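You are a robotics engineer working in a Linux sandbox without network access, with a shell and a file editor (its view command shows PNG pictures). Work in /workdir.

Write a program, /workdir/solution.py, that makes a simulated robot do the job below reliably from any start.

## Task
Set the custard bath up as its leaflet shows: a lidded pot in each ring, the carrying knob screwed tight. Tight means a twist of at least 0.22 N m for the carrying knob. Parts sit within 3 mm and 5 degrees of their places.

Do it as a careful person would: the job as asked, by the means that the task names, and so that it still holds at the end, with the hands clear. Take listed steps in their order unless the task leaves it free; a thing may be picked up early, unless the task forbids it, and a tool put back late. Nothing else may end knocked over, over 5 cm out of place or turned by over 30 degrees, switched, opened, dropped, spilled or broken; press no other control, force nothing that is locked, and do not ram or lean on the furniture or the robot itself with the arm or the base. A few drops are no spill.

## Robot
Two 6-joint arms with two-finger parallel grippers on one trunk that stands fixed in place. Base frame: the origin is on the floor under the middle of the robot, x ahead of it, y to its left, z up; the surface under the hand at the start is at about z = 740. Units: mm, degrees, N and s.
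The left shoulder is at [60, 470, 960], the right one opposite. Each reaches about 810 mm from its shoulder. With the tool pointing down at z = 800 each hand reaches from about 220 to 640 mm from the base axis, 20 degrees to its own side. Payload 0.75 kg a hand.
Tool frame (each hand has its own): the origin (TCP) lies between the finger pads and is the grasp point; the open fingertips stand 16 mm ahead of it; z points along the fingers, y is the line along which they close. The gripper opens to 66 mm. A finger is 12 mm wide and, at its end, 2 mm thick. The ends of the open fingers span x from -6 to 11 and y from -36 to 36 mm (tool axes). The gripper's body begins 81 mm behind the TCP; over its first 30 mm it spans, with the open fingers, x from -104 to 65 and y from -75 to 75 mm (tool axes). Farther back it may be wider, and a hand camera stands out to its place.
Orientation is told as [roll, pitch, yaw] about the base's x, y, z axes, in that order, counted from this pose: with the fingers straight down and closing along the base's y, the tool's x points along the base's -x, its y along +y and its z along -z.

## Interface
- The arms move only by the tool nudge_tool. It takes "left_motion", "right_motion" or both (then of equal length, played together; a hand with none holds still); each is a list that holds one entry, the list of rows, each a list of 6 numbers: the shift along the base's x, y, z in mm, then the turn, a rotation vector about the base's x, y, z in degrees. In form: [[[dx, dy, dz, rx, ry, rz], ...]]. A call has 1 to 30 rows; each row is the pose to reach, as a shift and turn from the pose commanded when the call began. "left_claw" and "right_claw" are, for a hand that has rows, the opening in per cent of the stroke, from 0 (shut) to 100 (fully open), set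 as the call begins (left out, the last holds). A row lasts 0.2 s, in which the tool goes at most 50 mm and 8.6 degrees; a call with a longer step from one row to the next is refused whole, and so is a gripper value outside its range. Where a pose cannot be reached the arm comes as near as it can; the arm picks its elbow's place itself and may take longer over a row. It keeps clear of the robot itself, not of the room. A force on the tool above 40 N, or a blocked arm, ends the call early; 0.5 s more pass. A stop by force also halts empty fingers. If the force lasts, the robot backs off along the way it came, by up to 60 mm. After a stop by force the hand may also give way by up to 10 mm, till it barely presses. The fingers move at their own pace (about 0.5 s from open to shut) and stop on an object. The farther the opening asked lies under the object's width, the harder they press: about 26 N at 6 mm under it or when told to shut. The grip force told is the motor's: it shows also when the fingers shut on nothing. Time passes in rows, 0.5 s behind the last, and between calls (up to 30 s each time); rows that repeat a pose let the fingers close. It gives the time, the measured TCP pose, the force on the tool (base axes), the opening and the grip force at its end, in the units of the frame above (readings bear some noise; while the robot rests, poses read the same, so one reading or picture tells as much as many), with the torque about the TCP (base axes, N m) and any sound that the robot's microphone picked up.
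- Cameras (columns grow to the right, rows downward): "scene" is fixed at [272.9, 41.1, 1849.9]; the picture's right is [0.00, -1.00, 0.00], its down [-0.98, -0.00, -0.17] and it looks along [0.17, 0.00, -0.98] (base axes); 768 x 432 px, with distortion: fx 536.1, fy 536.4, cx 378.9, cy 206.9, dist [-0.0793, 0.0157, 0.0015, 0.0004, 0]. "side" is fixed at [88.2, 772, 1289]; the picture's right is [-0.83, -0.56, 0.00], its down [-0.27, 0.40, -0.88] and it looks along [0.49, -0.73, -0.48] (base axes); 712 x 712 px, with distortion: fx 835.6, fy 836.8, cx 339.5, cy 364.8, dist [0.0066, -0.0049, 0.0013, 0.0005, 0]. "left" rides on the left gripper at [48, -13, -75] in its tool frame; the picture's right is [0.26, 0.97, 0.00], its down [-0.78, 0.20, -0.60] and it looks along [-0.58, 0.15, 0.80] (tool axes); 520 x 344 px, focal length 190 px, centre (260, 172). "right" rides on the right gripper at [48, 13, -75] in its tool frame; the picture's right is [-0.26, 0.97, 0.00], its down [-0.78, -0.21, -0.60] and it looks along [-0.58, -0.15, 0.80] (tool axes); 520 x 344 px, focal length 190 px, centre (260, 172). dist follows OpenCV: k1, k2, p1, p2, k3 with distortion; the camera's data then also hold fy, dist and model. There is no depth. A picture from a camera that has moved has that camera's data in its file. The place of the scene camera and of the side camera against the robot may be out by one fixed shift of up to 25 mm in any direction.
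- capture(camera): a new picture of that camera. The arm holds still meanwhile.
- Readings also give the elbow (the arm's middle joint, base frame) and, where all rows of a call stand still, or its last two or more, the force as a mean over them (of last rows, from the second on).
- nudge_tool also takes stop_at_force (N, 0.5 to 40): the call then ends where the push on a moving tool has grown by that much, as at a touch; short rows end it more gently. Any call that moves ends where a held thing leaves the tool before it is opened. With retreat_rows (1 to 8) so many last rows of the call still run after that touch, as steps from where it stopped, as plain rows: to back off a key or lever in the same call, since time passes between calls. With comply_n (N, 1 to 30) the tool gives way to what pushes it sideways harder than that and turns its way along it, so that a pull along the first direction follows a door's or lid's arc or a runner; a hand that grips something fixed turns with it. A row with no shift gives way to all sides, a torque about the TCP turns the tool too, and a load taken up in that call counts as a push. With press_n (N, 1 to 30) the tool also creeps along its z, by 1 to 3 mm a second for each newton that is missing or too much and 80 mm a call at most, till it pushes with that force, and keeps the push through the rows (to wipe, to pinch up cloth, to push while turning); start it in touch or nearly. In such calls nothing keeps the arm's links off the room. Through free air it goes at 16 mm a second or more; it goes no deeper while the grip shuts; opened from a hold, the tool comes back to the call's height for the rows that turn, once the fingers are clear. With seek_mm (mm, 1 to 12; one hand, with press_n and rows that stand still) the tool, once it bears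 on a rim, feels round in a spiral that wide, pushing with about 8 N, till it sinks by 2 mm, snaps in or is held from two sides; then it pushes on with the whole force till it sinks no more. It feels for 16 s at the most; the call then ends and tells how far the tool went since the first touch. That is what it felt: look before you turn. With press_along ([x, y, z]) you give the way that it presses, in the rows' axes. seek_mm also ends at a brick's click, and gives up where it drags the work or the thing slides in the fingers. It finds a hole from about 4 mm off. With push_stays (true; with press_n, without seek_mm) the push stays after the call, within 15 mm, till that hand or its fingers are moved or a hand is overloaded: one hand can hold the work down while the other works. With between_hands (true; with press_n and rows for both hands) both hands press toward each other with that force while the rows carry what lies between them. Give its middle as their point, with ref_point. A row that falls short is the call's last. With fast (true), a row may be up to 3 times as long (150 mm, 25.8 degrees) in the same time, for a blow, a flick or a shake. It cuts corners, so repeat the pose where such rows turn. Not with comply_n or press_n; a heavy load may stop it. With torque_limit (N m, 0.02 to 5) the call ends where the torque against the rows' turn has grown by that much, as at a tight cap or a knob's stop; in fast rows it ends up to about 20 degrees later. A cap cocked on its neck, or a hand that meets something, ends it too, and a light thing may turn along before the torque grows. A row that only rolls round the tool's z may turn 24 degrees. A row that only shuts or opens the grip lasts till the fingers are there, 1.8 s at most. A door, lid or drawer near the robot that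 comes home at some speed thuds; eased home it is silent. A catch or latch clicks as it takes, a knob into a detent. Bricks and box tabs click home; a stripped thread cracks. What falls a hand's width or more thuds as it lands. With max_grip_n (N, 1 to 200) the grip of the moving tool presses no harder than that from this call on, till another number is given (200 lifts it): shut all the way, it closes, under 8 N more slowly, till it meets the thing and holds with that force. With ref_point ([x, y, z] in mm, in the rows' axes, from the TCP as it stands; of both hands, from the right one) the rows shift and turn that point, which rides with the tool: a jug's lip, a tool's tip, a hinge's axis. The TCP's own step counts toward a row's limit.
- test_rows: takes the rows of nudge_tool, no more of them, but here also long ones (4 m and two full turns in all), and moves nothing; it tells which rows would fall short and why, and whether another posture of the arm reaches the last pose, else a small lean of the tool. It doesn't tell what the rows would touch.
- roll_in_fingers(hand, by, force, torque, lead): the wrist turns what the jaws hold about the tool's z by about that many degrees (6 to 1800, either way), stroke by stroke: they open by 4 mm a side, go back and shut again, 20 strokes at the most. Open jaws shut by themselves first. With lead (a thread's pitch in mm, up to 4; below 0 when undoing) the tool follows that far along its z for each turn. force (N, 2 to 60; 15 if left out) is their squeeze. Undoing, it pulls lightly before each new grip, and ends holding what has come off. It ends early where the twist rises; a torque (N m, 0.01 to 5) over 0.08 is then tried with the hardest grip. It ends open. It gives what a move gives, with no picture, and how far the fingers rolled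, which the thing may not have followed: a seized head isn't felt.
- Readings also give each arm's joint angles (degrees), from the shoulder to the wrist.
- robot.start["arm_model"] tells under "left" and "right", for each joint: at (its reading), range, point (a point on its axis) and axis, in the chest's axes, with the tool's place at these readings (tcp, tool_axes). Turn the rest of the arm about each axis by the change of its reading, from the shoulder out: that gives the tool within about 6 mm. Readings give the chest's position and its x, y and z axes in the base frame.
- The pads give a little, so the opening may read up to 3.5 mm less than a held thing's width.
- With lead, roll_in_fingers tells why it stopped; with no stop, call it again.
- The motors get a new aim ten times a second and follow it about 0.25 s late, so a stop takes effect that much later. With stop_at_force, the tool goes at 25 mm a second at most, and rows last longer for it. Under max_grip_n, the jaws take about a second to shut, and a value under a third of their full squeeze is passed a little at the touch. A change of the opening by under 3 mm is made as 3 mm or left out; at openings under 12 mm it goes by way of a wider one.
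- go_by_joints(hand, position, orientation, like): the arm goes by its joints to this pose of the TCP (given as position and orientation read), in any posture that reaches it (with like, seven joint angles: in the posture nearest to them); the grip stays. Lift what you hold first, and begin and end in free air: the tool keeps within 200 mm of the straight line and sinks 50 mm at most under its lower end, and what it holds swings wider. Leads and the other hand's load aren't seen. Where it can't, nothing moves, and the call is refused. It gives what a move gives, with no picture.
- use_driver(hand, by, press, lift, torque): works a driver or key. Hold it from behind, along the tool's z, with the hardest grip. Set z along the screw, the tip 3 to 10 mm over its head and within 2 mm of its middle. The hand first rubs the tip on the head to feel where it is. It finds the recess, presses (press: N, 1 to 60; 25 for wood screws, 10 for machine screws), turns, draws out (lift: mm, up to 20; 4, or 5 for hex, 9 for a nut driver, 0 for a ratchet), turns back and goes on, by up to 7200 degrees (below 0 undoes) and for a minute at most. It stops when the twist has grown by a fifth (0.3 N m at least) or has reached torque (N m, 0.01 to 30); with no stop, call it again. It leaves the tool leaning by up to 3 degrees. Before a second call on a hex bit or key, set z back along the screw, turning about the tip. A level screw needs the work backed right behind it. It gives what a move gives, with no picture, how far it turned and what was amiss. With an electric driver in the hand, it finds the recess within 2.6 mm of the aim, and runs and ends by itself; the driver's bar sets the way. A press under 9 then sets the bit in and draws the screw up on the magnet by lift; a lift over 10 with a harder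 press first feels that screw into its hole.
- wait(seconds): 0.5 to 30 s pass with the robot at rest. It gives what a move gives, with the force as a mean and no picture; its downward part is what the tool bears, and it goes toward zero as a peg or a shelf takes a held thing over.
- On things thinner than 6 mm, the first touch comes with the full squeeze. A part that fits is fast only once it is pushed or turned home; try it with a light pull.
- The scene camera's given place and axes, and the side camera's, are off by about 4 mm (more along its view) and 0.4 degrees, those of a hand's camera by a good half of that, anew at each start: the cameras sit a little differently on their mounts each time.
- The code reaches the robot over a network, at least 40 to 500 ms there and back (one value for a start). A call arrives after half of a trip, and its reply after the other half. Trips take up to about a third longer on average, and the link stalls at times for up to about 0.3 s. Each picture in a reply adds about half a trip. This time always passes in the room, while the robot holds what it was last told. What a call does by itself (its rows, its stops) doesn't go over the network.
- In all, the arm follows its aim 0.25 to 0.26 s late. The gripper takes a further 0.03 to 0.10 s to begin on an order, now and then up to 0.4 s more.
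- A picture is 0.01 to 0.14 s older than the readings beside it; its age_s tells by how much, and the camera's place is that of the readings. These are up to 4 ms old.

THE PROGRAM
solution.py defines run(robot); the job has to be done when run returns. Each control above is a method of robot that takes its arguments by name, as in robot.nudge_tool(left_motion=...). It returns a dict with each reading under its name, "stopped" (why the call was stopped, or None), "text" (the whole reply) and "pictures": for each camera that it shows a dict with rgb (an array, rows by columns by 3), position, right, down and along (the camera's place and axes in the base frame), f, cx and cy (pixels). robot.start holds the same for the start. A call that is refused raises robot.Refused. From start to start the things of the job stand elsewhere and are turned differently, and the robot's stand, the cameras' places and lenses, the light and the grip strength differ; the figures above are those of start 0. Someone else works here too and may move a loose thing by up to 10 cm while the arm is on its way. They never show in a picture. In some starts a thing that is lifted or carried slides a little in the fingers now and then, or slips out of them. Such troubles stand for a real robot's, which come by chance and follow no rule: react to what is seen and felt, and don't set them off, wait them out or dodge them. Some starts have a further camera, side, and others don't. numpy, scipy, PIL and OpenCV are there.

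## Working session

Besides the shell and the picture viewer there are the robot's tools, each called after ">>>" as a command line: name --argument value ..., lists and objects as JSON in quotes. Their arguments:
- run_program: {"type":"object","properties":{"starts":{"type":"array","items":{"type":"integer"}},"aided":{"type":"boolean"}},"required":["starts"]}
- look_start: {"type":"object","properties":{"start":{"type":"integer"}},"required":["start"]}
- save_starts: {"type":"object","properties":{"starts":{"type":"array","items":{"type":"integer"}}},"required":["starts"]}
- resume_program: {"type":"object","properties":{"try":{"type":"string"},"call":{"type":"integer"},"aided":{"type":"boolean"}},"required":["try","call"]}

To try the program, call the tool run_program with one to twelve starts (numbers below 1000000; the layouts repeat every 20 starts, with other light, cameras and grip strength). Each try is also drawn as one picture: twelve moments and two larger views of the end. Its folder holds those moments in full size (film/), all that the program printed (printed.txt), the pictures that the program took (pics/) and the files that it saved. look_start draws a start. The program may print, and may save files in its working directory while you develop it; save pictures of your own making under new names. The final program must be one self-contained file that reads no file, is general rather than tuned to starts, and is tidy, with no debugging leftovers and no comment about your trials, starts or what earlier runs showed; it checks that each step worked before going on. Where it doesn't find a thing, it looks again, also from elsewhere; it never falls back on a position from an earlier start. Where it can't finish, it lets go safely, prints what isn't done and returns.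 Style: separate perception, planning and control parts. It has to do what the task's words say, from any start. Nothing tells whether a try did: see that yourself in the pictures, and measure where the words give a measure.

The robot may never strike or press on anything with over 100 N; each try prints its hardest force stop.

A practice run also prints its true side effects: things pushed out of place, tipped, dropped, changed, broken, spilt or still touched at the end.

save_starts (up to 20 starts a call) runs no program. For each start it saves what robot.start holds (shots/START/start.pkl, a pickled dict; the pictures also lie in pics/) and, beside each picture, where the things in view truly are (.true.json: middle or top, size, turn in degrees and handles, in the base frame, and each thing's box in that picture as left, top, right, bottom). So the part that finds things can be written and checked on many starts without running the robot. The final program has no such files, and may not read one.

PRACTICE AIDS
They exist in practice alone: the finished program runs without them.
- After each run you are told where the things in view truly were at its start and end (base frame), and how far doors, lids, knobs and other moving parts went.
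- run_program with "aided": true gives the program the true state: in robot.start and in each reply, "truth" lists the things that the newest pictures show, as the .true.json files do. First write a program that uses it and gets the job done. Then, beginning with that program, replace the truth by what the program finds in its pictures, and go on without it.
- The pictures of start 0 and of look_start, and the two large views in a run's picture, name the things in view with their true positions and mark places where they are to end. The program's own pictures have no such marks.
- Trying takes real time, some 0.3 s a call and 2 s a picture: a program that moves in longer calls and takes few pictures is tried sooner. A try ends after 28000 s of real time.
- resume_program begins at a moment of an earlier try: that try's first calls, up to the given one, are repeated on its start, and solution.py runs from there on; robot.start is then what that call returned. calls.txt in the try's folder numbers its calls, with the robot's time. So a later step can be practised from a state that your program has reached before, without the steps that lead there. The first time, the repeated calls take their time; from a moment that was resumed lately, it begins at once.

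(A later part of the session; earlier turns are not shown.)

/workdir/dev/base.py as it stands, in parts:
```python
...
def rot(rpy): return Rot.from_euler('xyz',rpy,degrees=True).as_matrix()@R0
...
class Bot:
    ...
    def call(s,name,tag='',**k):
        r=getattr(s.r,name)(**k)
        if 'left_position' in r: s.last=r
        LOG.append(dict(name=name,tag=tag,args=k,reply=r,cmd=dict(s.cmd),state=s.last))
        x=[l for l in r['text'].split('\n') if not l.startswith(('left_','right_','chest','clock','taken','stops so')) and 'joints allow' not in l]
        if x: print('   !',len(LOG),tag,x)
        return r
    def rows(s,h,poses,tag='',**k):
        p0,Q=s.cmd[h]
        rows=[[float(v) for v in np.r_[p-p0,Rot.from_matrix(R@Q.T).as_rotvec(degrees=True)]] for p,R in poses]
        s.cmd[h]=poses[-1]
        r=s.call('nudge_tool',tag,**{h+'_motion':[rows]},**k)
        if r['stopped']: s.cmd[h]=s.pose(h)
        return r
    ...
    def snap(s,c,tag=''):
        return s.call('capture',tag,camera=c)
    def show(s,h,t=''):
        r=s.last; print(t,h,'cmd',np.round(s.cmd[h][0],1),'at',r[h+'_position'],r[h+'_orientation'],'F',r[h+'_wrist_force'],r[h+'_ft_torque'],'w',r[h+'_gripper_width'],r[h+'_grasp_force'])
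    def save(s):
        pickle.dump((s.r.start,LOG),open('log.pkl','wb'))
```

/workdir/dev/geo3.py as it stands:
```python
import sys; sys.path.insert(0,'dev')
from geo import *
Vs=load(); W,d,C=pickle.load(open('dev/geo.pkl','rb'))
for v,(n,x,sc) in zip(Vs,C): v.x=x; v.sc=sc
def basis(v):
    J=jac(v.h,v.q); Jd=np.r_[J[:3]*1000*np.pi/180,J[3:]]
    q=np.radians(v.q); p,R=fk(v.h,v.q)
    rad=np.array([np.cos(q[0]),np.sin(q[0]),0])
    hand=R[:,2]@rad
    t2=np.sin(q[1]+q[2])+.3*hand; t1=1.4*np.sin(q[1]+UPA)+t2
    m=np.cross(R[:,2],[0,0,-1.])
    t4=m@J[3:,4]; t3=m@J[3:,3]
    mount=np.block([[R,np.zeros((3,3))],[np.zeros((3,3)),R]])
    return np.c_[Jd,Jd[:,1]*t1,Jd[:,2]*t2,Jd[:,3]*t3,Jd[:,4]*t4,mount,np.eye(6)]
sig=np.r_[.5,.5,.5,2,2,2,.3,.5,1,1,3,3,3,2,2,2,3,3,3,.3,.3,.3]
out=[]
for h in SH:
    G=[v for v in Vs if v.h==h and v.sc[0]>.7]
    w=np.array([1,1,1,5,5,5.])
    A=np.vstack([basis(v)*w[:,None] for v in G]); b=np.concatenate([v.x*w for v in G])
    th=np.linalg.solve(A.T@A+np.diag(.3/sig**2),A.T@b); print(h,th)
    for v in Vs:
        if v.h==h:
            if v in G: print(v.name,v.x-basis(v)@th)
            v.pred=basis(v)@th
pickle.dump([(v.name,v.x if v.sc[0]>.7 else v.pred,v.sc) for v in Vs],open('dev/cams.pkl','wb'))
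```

View /workdir/dev/a.png

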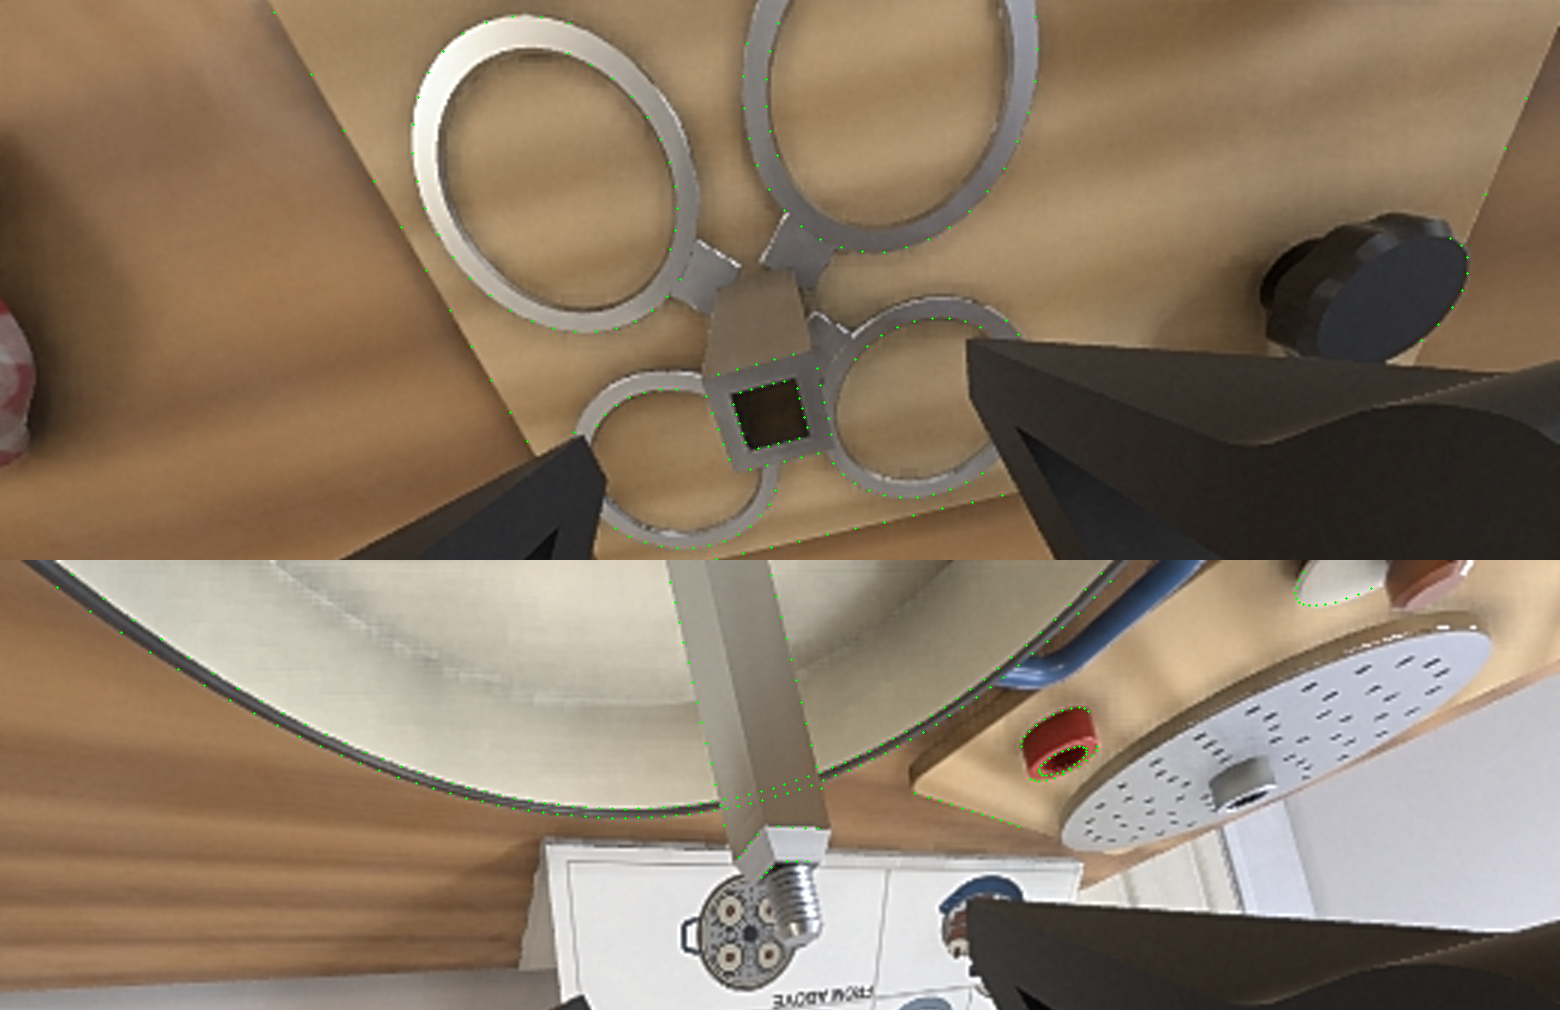

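```bash
cd /workdir
cat dev/base.py > solution.py; cat >> solution.py <<'E'
def run(robot):
    b=Bot(robot)
    try:
        for h,s in (('left',1),('right',-1)):
            p=[330,s*170,900]
            r=b.call('go_by_joints',hand=h,position=p,orientation=[0,0,s*100.]); b.cmd[h]=(np.array(p,float),rot([0,0,s*100])); b.show(h); print(r[h+'_joint angles'],r['clock'])
            for c in (100,70,35,0):
                b.rows(h,[b.cmd[h]]*2,**{h+'_claw':c}); b.show(h); b.snap(h)
        b.snap('side'); b.snap('scene')
    finally:
        b.save()
E
```

```text
(no output)
```

>>> run_program --starts '[0,5,16]'

```text
start 0: the program ran to its end; ended at 21 s after 20 calls; force stops 0; side effects: none; picture: runs/006_start0/film.png
truly, at the start (base frame, mm): water bath pan middle [546.0, -28.0, 802.0], turned -86.0 degrees; perforated steel trivet middle [584.0, 329.0, 764.0], turned -98.0 degrees; spacer sleeve middle [601.0, 181.0, 757.0], turned -98.0 degrees; four-ring pot holder middle [610.0, -385.0, 783.0], turned -90.0 degrees; custard pot middle [540.0, -230.0, 779.0], turned -90.0 degrees; pot lid middle [494.0, 195.0, 765.0], turned -98.0 degrees; custard pot middle [455.0, -230.0, 779.0], turned -90.0 degrees; pot lid middle [420.0, 210.0, 765.0], turned -98.0 degrees; custard pot middle [455.0, -315.0, 779.0], turned -90.0 degrees; pot lid middle [431.0, 294.0, 765.0], turned -98.0 degrees; custard pot middle [455.0, -400.0, 779.0], turned -90.0 degrees; pot lid middle [443.0, 378.0, 765.0], turned -98.0 degrees; carrying knob middle [640.0, -235.0, 764.0], turned -90.0 degrees; pot board middle [555.0, -330.0, 745.0], turned -90.0 degrees; trivet board middle [536.0, 295.0, 745.0], turned -98.0 degrees
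truly, at the end (base frame, mm): water bath pan middle [546.0, -28.0, 802.0], turned -86.0 degrees; perforated steel trivet middle [584.0, 329.0, 764.0], turned -98.0 degrees; spacer sleeve middle [601.0, 181.0, 757.0], turned -98.0 degrees; four-ring pot holder middle [610.0, -385.0, 783.0], turned -90.0 degrees; custard pot middle [540.0, -230.0, 779.0], turned -90.0 degrees; pot lid middle [494.0, 195.0, 765.0], turned -98.0 degrees; custard pot middle [455.0, -230.0, 779.0], turned -90.0 degrees; pot lid middle [420.0, 210.0, 765.0], turned -98.0 degrees; custard pot middle [455.0, -315.0, 779.0], turned -90.0 degrees; pot lid middle [431.0, 294.0, 765.0], turned -98.0 degrees; custard pot middle [455.0, -400.0, 779.0], turned -90.0 degrees; pot lid middle [443.0, 378.0, 765.0], turned -98.0 degrees; carrying knob middle [640.0, -235.0, 764.0], turned -90.0 degrees; trivet board middle [536.0, 295.0, 745.0], turned -98.0 degrees; pot board middle [555.0, -330.0, 745.0], turned -90.0 degrees
 left cmd [330. 170. 900.] at [327.8, 171.0, 889.0] [0.9, -1.5, 99.6] F [8.7, -10.1, -2.6] [0.17, 0.16, -0.01] w 66.0 0.1
[48.2, 16.6, 0.0, 101.6, 0.0, 63.4, 147.7] 2.1
 left cmd [330. 170. 900.] at [327.7, 171.2, 889.0] [0.8, -1.4, 99.6] F [8.4, -10.2, -3.0] [0.19, 0.14, 0.01] w 66.0 0.1
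 left cmd [330. 170. 900.] at [327.9, 171.4, 889.1] [0.9, -1.3, 99.8] F [6.6, -7.9, -2.1] [0.22, 0.1, -0.04] w 45.9 0.0
 left cmd [330. 170. 900.] at [327.7, 171.5, 889.3] [1.0, -1.3, 99.8] F [4.6, -4.1, -3.1] [-0.26, -0.1, 0.03] w 22.9 0.0
 left cmd [330. 170. 900.] at [327.5, 172.0, 889.6] [1.0, -1.4, 99.8] F [1.6, -2.7, -4.0] [-0.23, -0.11, 0.01] w 0.0 20.2
 right cmd [ 330. -170.  900.] at [330.2, -171.7, 898.1] [-0.1, -0.3, -100.2] F [2.6, 1.9, 4.7] [-0.26, 0.23, 0.03] w 66.0 0.0
[47.9, 15.2, 0.0, 101.7, -0.1, 63.4, 148.0] 12.5
 right cmd [ 330. -170.  900.] at [330.0, -171.8, 897.7] [-0.1, -0.4, -100.2] F [1.8, 0.6, 5.2] [-0.21, 0.21, 0.0] w 66.0 0.1
 right cmd [ 330. -170.  900.] at [329.0, -171.1, 897.1] [-0.4, -0.3, -100.3] F [-1.6, -0.4, 2.0] [0.02, -0.14, -0.01] w 45.9 0.1
 right cmd [ 330. -170.  900.] at [329.0, -171.2, 896.8] [-0.4, -0.3, -100.0] F [2.6, 2.3, 3.9] [-0.21, 0.23, -0.06] w 22.9 0.0
 right cmd [ 330. -170.  900.] at [328.8, -171.4, 896.4] [-0.4, -0.4, -100.0] F [2.4, 1.1, 2.1] [-0.09, 0.14, 0.0] w 0.0 20.3

start 5: the program ran to its end; ended at 23 s after 20 calls; force stops 0; side effects: none; picture: runs/006_start5/film.png
truly, at the start (base frame, mm): water bath pan middle [493.0, -20.0, 802.0], turned -79.0 degrees; perforated steel trivet middle [592.0, 340.0, 764.0], turned -96.0 degrees; spacer sleeve middle [613.0, 192.0, 757.0], turned -96.0 degrees; four-ring pot holder middle [622.0, -392.0, 783.0], turned -89.0 degrees; custard pot middle [549.0, -238.0, 779.0], turned -89.0 degrees; pot lid middle [506.0, 204.0, 765.0], turned -96.0 degrees; custard pot middle [464.0, -239.0, 779.0], turned -89.0 degrees; pot lid middle [432.0, 217.0, 765.0], turned -96.0 degrees; custard pot middle [466.0, -324.0, 779.0], turned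 -89.0 degrees; pot lid middle [441.0, 301.0, 765.0], turned -96.0 degrees; custard pot middle [467.0, -409.0, 779.0], turned -89.0 degrees; pot lid middle [450.0, 386.0, 765.0], turned -96.0 degrees; carrying knob middle [649.0, -241.0, 764.0], turned -89.0 degrees; pot board middle [566.0, -337.0, 745.0], turned -89.0 degrees; checked napkin middle [475.0, -644.0, 758.0], its own corners [[512.0, -611.0, 741.0], [571.0, -702.0, 741.0], [487.0, -741.0, 741.0], [345.0, -535.0, 741.0]], 28% lying open; trivet board middle [545.0, 305.0, 745.0], turned -96.0 degrees
truly, at the end (base frame, mm): water bath pan middle [493.0, -20.0, 802.0], turned -79.0 degrees; perforated steel trivet middle [592.0, 340.0, 764.0], turned -96.0 degrees; spacer sleeve middle [613.0, 192.0, 757.0], turned -96.0 degrees; four-ring pot holder middle [622.0, -392.0, 783.0], turned -89.0 degrees; custard pot middle [549.0, -238.0, 779.0], turned -89.0 degrees; pot lid middle [506.0, 204.0, 765.0], turned -96.0 degrees; custard pot middle [464.0, -239.0, 779.0], turned -89.0 degrees; pot lid middle [432.0, 217.0, 765.0], turned -96.0 degrees; custard pot middle [466.0, -324.0, 779.0], turned -89.0 degrees; pot lid middle [441.0, 301.0, 765.0], turned -96.0 degrees; custard pot middle [467.0, -409.0, 779.0], turned -89.0 degrees; pot lid middle [450.0, 386.0, 765.0], turned -96.0 degrees; carrying knob middle [649.0, -241.0, 764.0], turned -89.0 degrees; trivet board middle [545.0, 305.0, 745.0], turned -96.0 degrees; pot board middle [566.0, -337.0, 745.0], turned -89.0 degrees
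 left cmd [330. 170. 900.] at [328.0, 171.7, 888.5] [0.9, -1.6, 99.8] F [9.2, -10.8, -1.6] [0.35, 0.17, -0.06] w 65.9 0.1
[48.1, 16.7, 0.0, 101.6, -0.1, 63.6, 147.9] 2.1
 left cmd [330. 170. 900.] at [327.9, 171.8, 888.3] [0.9, -1.6, 99.8] F [8.2, -9.5, -2.2] [0.32, 0.2, -0.03] w 65.9 0.1
 left cmd [330. 170. 900.] at [327.8, 172.0, 888.5] [0.9, -1.5, 99.7] F [8.3, -8.7, -2.2] [0.14, 0.05, -0.06] w 45.9 0.0
 left cmd [330. 170. 900.] at [327.7, 172.2, 888.5] [0.9, -1.5, 99.7] F [8.8, -9.7, -1.0] [0.29, 0.19, -0.02] w 23.0 0.0
 left cmd [330. 170. 900.] at [327.5, 172.2, 888.5] [0.9, -1.5, 99.9] F [6.6, -7.7, -2.2] [0.28, 0.15, -0.08] w 0.0 25.9
 right cmd [ 330. -170.  900.] at [330.2, -171.0, 898.3] [-0.5, -0.5, -99.8] F [1.8, 2.0, 3.7] [-0.14, 0.22, 0.0] w 65.9 0.0
[47.8, 15.5, 0.0, 101.3, 0.2, 63.8, 147.5] 12.9
 right cmd [ 330. -170.  900.] at [329.4, -171.4, 896.4] [-0.3, -0.5, -100.0] F [2.9, 2.2, 3.3] [-0.15, 0.25, -0.03] w 65.9 0.1
 right cmd [ 330. -170.  900.] at [329.4, -171.7, 896.2] [-0.2, -0.6, -100.0] F [0.3, -0.4, 2.3] [0.06, 0.08, -0.04] w 45.9 0.0
 right cmd [ 330. -170.  900.] at [328.9, -171.7, 895.9] [-0.4, -0.7, -100.1] F [-1.3, -2.0, 0.4] [0.15, -0.28, 0.02] w 23.0 0.0
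 right cmd [ 330. -170.  900.] at [329.0, -172.1, 895.7] [-0.3, -0.8, -100.2] F [0.5, -0.3, 2.1] [0.07, 0.04, 0.0] w 0.0 26.2

start 16: the program ran to its end; ended at 14 s after 20 calls; force stops 0; side effects: none; picture: runs/006_start16/film.png
truly, at the start (base frame, mm): water bath pan middle [556.0, -14.0, 802.0], turned -84.0 degrees; perforated steel trivet middle [590.0, 342.0, 764.0], turned -92.0 degrees; spacer sleeve middle [621.0, 195.0, 757.0], turned -92.0 degrees; four-ring pot holder middle [609.0, -394.0, 783.0], turned -95.0 degrees; custard pot middle [554.0, -233.0, 779.0], turned -95.0 degrees; pot lid middle [513.0, 199.0, 765.0], turned -92.0 degrees; custard pot middle [470.0, -225.0, 779.0], turned -95.0 degrees; pot lid middle [439.0, 208.0, 765.0], turned -92.0 degrees; custard pot middle [462.0, -310.0, 779.0], turned -95.0 degrees; pot lid middle [442.0, 292.0, 765.0], turned -92.0 degrees; custard pot middle [454.0, -395.0, 779.0], turned -95.0 degrees; pot lid middle [445.0, 377.0, 765.0], turned -92.0 degrees; carrying knob middle [653.0, -248.0, 764.0], turned -95.0 degrees; trivet board middle [545.0, 303.0, 745.0], turned -92.0 degrees; pot board middle [560.0, -334.0, 745.0], turned -95.0 degrees; bath leaflet middle [819.0, 167.0, 873.0], turned -94.0 degrees
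truly, at the end (base frame, mm): water bath pan middle [556.0, -14.0, 802.0], turned -84.0 degrees; perforated steel trivet middle [590.0, 342.0, 764.0], turned -92.0 degrees; spacer sleeve middle [621.0, 195.0, 757.0], turned -92.0 degrees; four-ring pot holder middle [609.0, -394.0, 783.0], turned -95.0 degrees; custard pot middle [554.0, -233.0, 779.0], turned -95.0 degrees; pot lid middle [513.0, 199.0, 765.0], turned -92.0 degrees; custard pot middle [470.0, -225.0, 779.0], turned -95.0 degrees; pot lid middle [439.0, 208.0, 765.0], turned -92.0 degrees; custard pot middle [462.0, -310.0, 779.0], turned -95.0 degrees; pot lid middle [442.0, 292.0, 765.0], turned -92.0 degrees; custard pot middle [454.0, -395.0, 779.0], turned -95.0 degrees; pot lid middle [445.0, 377.0, 765.0], turned -92.0 degrees; carrying knob middle [653.0, -248.0, 764.0], turned -95.0 degrees; trivet board middle [545.0, 303.0, 745.0], turned -92.0 degrees; pot board middle [560.0, -334.0, 745.0], turned -95.0 degrees
 left cmd [330. 170. 900.] at [328.9, 172.5, 888.9] [1.1, -1.6, 99.9] F [8.1, -9.2, -2.0] [0.14, 0.21, 0.01] w 66.0 0.2
[47.9, 16.7, 0.0, 101.5, 0.0, 63.7, 147.8] 2.1
 left cmd [330. 170. 900.] at [328.8, 172.6, 888.8] [1.0, -1.6, 99.9] F [7.9, -8.9, -2.7] [0.12, 0.24, 0.05] w 66.0 0.1
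 left cmd [330. 170. 900.] at [329.0, 172.7, 888.9] [0.9, -1.6, 100.0] F [7.2, -8.7, -1.2] [0.14, 0.27, 0.05] w 46.0 0.0
 left cmd [330. 170. 900.] at [328.7, 172.6, 889.0] [0.9, -1.6, 100.0] F [6.3, -7.4, -3.2] [0.03, -0.09, -0.02] w 23.2 0.1
 left cmd [330. 170. 900.] at [328.5, 172.5, 889.1] [1.0, -1.6, 100.1] F [5.2, -4.9, -2.9] [0.01, -0.12, -0.05] w 0.0 25.7
 right cmd [ 330. -170.  900.] at [330.4, -171.3, 898.8] [-0.3, -0.3, -100.1] F [2.2, 0.9, 5.6] [-0.14, 0.24, -0.06] w 66.0 0.0
[47.8, 15.3, 0.0, 101.5, 0.1, 63.5, 147.8] 9.2
 right cmd [ 330. -170.  900.] at [330.3, -171.5, 898.4] [-0.3, -0.3, -100.1] F [1.0, 0.7, 4.5] [-0.15, 0.28, -0.03] w 66.0 0.0
 right cmd [ 330. -170.  900.] at [329.7, -171.6, 897.7] [-0.2, -0.4, -100.1] F [1.3, 2.1, 4.0] [-0.13, 0.3, -0.04] w 46.0 0.0
 right cmd [ 330. -170.  900.] at [330.0, -171.1, 897.3] [-0.2, -0.3, -100.2] F [1.1, 2.5, 5.2] [-0.27, 0.11, 0.05] w 23.2 0.2
 right cmd [ 330. -170.  900.] at [330.2, -171.5, 897.1] [-0.1, -0.4, -100.2] F [-0.2, -1.4, 2.7] [0.16, 0.01, -0.01] w 0.0 25.5
```

```bash
cd /workdir; ls; ls dev runs; cat dev/kin.py; cat dev/base.py
```

```text
dev
pics
runs
shots
solution.py
start0
dev:
a.png
b.png
base.py
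c.png
cams.pkl
crop.py
crops.py
fitkin.py
geo.pkl
geo.py
geo2.py
geo3.py
jit.py
kin.py
mont.py
mount.py
ov0.png
ov1.png
overview.py
ovs.png
ovside.py
stair.py

runs:
002_start1
003_start0
004_start0
005_start0
006_start0
006_start16
006_start5
import numpy as np
from scipy.spatial.transform import Rotation as Rot
R0=np.diag([-1.,1,-1])
SH={'left':np.array([60.,470,960]),'right':np.array([60.,-470,960])}
UP=np.hypot(300,59.55); UPA=np.arctan2(59.55,300); FORE=300.; HAND=199.74
def Rz(a): c,s=np.cos(a),np.sin(a); return np.array([[c,-s,0],[s,c,0],[0,0,1]])
def Ry(a): c,s=np.cos(a),np.sin(a); return np.array([[c,0,s],[0,1,0],[-s,0,c]])
def rot(rpy): return Rot.from_euler('xyz',rpy,degrees=True).as_matrix()@R0
def fk(h,q):
    q=np.radians(q)
    A=Rz(q[0]); el=SH[h]+A@Ry(q[1]+UPA)@[0,0,UP]
    B=A@Ry(q[1]+q[2]); w=el+B@[0,0,FORE]
    R=B@Rz(q[3])@Ry(q[4])@Rz(q[5])
    return w+R@[0,0,HAND],R
def ik(h,p,R):
    w=p-R[:,2]*HAND-SH[h]; r=np.hypot(w[0],w[1]); D=np.linalg.norm(w)
    if D>UP+FORE: return None
    q0=np.arctan2(w[1],w[0])
    a=np.arctan2(r,w[2])-np.arccos((UP**2+D*D-FORE**2)/(2*UP*D))
    e=np.pi-np.arccos((UP**2+FORE**2-D*D)/(2*UP*FORE))
    q1=a-UPA; q2=e+UPA
    M=(Rz(q0)@Ry(q1+q2)).T@R
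    return np.degrees([q0,q1,q2,np.arctan2(M[1,2],M[0,2]),np.arccos(M[2,2]),np.arctan2(M[2,1],-M[2,0])])
def qread(h,r):
    q=np.array(r[h+'_joint angles'])[[0,1,3,4,5,6]]
    return q*([-1,1,1,-1,1,-1] if h=='left' else 1)
if __name__=='__main__':
    import pickle
    np.set_printoptions(precision=2,suppress=True,linewidth=170)
    s,L=pickle.load(open('runs/003_start0/log.pkl','rb'))
    for n,t,k,r in L[::7]:
        if n!='nudge_tool': continue
        h='left' if 'left_motion' in k else 'right'
        q=qread(h,r); p,R=fk(h,q)
        print(h,q,p-r[h+'_position'],Rot.from_matrix(R@rot(r[h+'_orientation']).T).as_rotvec(degrees=True),ik(h,np.array(r[h+'_position']),rot(r[h+'_orientation']))-q)
def jac(h,q):
    p,R=fk(h,q); J=np.zeros((6,6))
    for j in range(6):
        d=q.copy(); d[j]+=1e-3; p2,R2=fk(h,d)
        J[:,j]=np.r_[(p2-p)/1000,Rot.from_matrix(R2@R.T).as_rotvec()]/np.radians(1e-3)
    return J
import numpy as np
from scipy.spatial.transform import Rotation as Rot
R0=np.diag([-1.,1,-1])
SH={'left':np.array([60.,470,960]),'right':np.array([60.,-470,960])}
UP=np.hypot(300,59.55); UPA=np.arctan2(59.55,300); FORE=300.; HAND=199.74
def Rz(a): c,s=np.cos(a),np.sin(a); return np.array([[c,-s,0],[s,c,0],[0,0,1]])
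def Ry(a): c,s=np.cos(a),np.sin(a); return np.array([[c,0,s],[0,1,0],[-s,0,c]])
def rot(rpy): return Rot.from_euler('xyz',rpy,degrees=True).as_matrix()@R0
def fk(h,q):
    q=np.radians(q)
    A=Rz(q[0]); el=SH[h]+A@Ry(q[1]+UPA)@[0,0,UP]
    B=A@Ry(q[1]+q[2]); w=el+B@[0,0,FORE]
    R=B@Rz(q[3])@Ry(q[4])@Rz(q[5])
    return w+R@[0,0,HAND],R
def ik(h,p,R):
    w=p-R[:,2]*HAND-SH[h]; r=np.hypot(w[0],w[1]); D=np.linalg.norm(w)
    if D>UP+FORE: return None
    q0=np.arctan2(w[1],w[0])
    a=np.arctan2(r,w[2])-np.arccos((UP**2+D*D-FORE**2)/(2*UP*D))
    e=np.pi-np.arccos((UP**2+FORE**2-D*D)/(2*UP*FORE))
    q1=a-UPA; q2=e+UPA
    M=(Rz(q0)@Ry(q1+q2)).T@R
    return np.degrees([q0,q1,q2,np.arctan2(M[1,2],M[0,2]),np.arccos(M[2,2]),np.arctan2(M[2,1],-M[2,0])])
def qread(h,r):
    q=np.array(r[h+'_joint angles'])[[0,1,3,4,5,6]]
    return q*([-1,1,1,-1,1,-1] if h=='left' else 1)
import pickle
LOG=[]
def tool(az,tilt=0,top=False):
    R=Rz(np.radians(az))@Ry(-np.radians(tilt))@R0
    return R@Rz(np.pi) if top else R
class Bot:
    def __init__(s,robot):
        s.r=robot; s.last=robot.start
        s.cmd={h:s.pose(h) for h in SH}
    def pose(s,h): return np.array(s.last[h+'_position'],float), rot(s.last[h+'_orientation'])
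    def call(s,name,tag='',**k):
        r=getattr(s.r,name)(**k)
        if 'left_position' in r: s.last=r
        LOG.append(dict(name=name,tag=tag,args=k,reply=r,cmd=dict(s.cmd),state=s.last))
        x=[l for l in r['text'].split('\n') if not l.startswith(('left_','right_','chest','clock','taken','stops so')) and 'joints allow' not in l]
        if x: print('   !',len(LOG),tag,x)
        return r
    def rows(s,h,poses,tag='',**k):
        p0,Q=s.cmd[h]
        rows=[[float(v) for v in np.r_[p-p0,Rot.from_matrix(R@Q.T).as_rotvec(degrees=True)]] for p,R in poses]
        s.cmd[h]=poses[-1]
        r=s.call('nudge_tool',tag,**{h+'_motion':[rows]},**k)
        if r['stopped']: s.cmd[h]=s.pose(h)
        return r
    def line(s,h,p,R=None,step=30,tag='',**k):
        p0,Q=s.cmd[h]; p=np.array(p,float); R=Q if R is None else R
        rv=Rot.from_matrix(R@Q.T).as_rotvec()
        n=int(max(1,np.ceil(np.linalg.norm(p-p0)/step),np.ceil(np.degrees(np.linalg.norm(rv))/7)))
        P=[(p0+(p-p0)*t,Rot.from_rotvec(rv*t).as_matrix()@Q) for t in np.arange(1,n+1)/n]
        for i in range(0,n,30): r=s.rows(h,P[i:i+30],tag,**k)
        return r
    def joint(s,h,q,tag='',step=3):
        q0=ik(h,*s.cmd[h]); n=int(max(1,np.ceil((np.abs(q-q0)*[1,1,1,.6,.6,.6]).max()/step)))
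        P=[fk(h,q0+(q-q0)*t) for t in np.arange(1,n+1)/n]
        for i in range(0,n,20): r=s.rows(h,P[i:i+20],tag)
        return r
    def snap(s,c,tag=''):
        return s.call('capture',tag,camera=c)
    def show(s,h,t=''):
        r=s.last; print(t,h,'cmd',np.round(s.cmd[h][0],1),'at',r[h+'_position'],r[h+'_orientation'],'F',r[h+'_wrist_force'],r[h+'_ft_torque'],'w',r[h+'_gripper_width'],r[h+'_grasp_force'])
    def save(s):
        pickle.dump((s.r.start,LOG),open('log.pkl','wb'))
```

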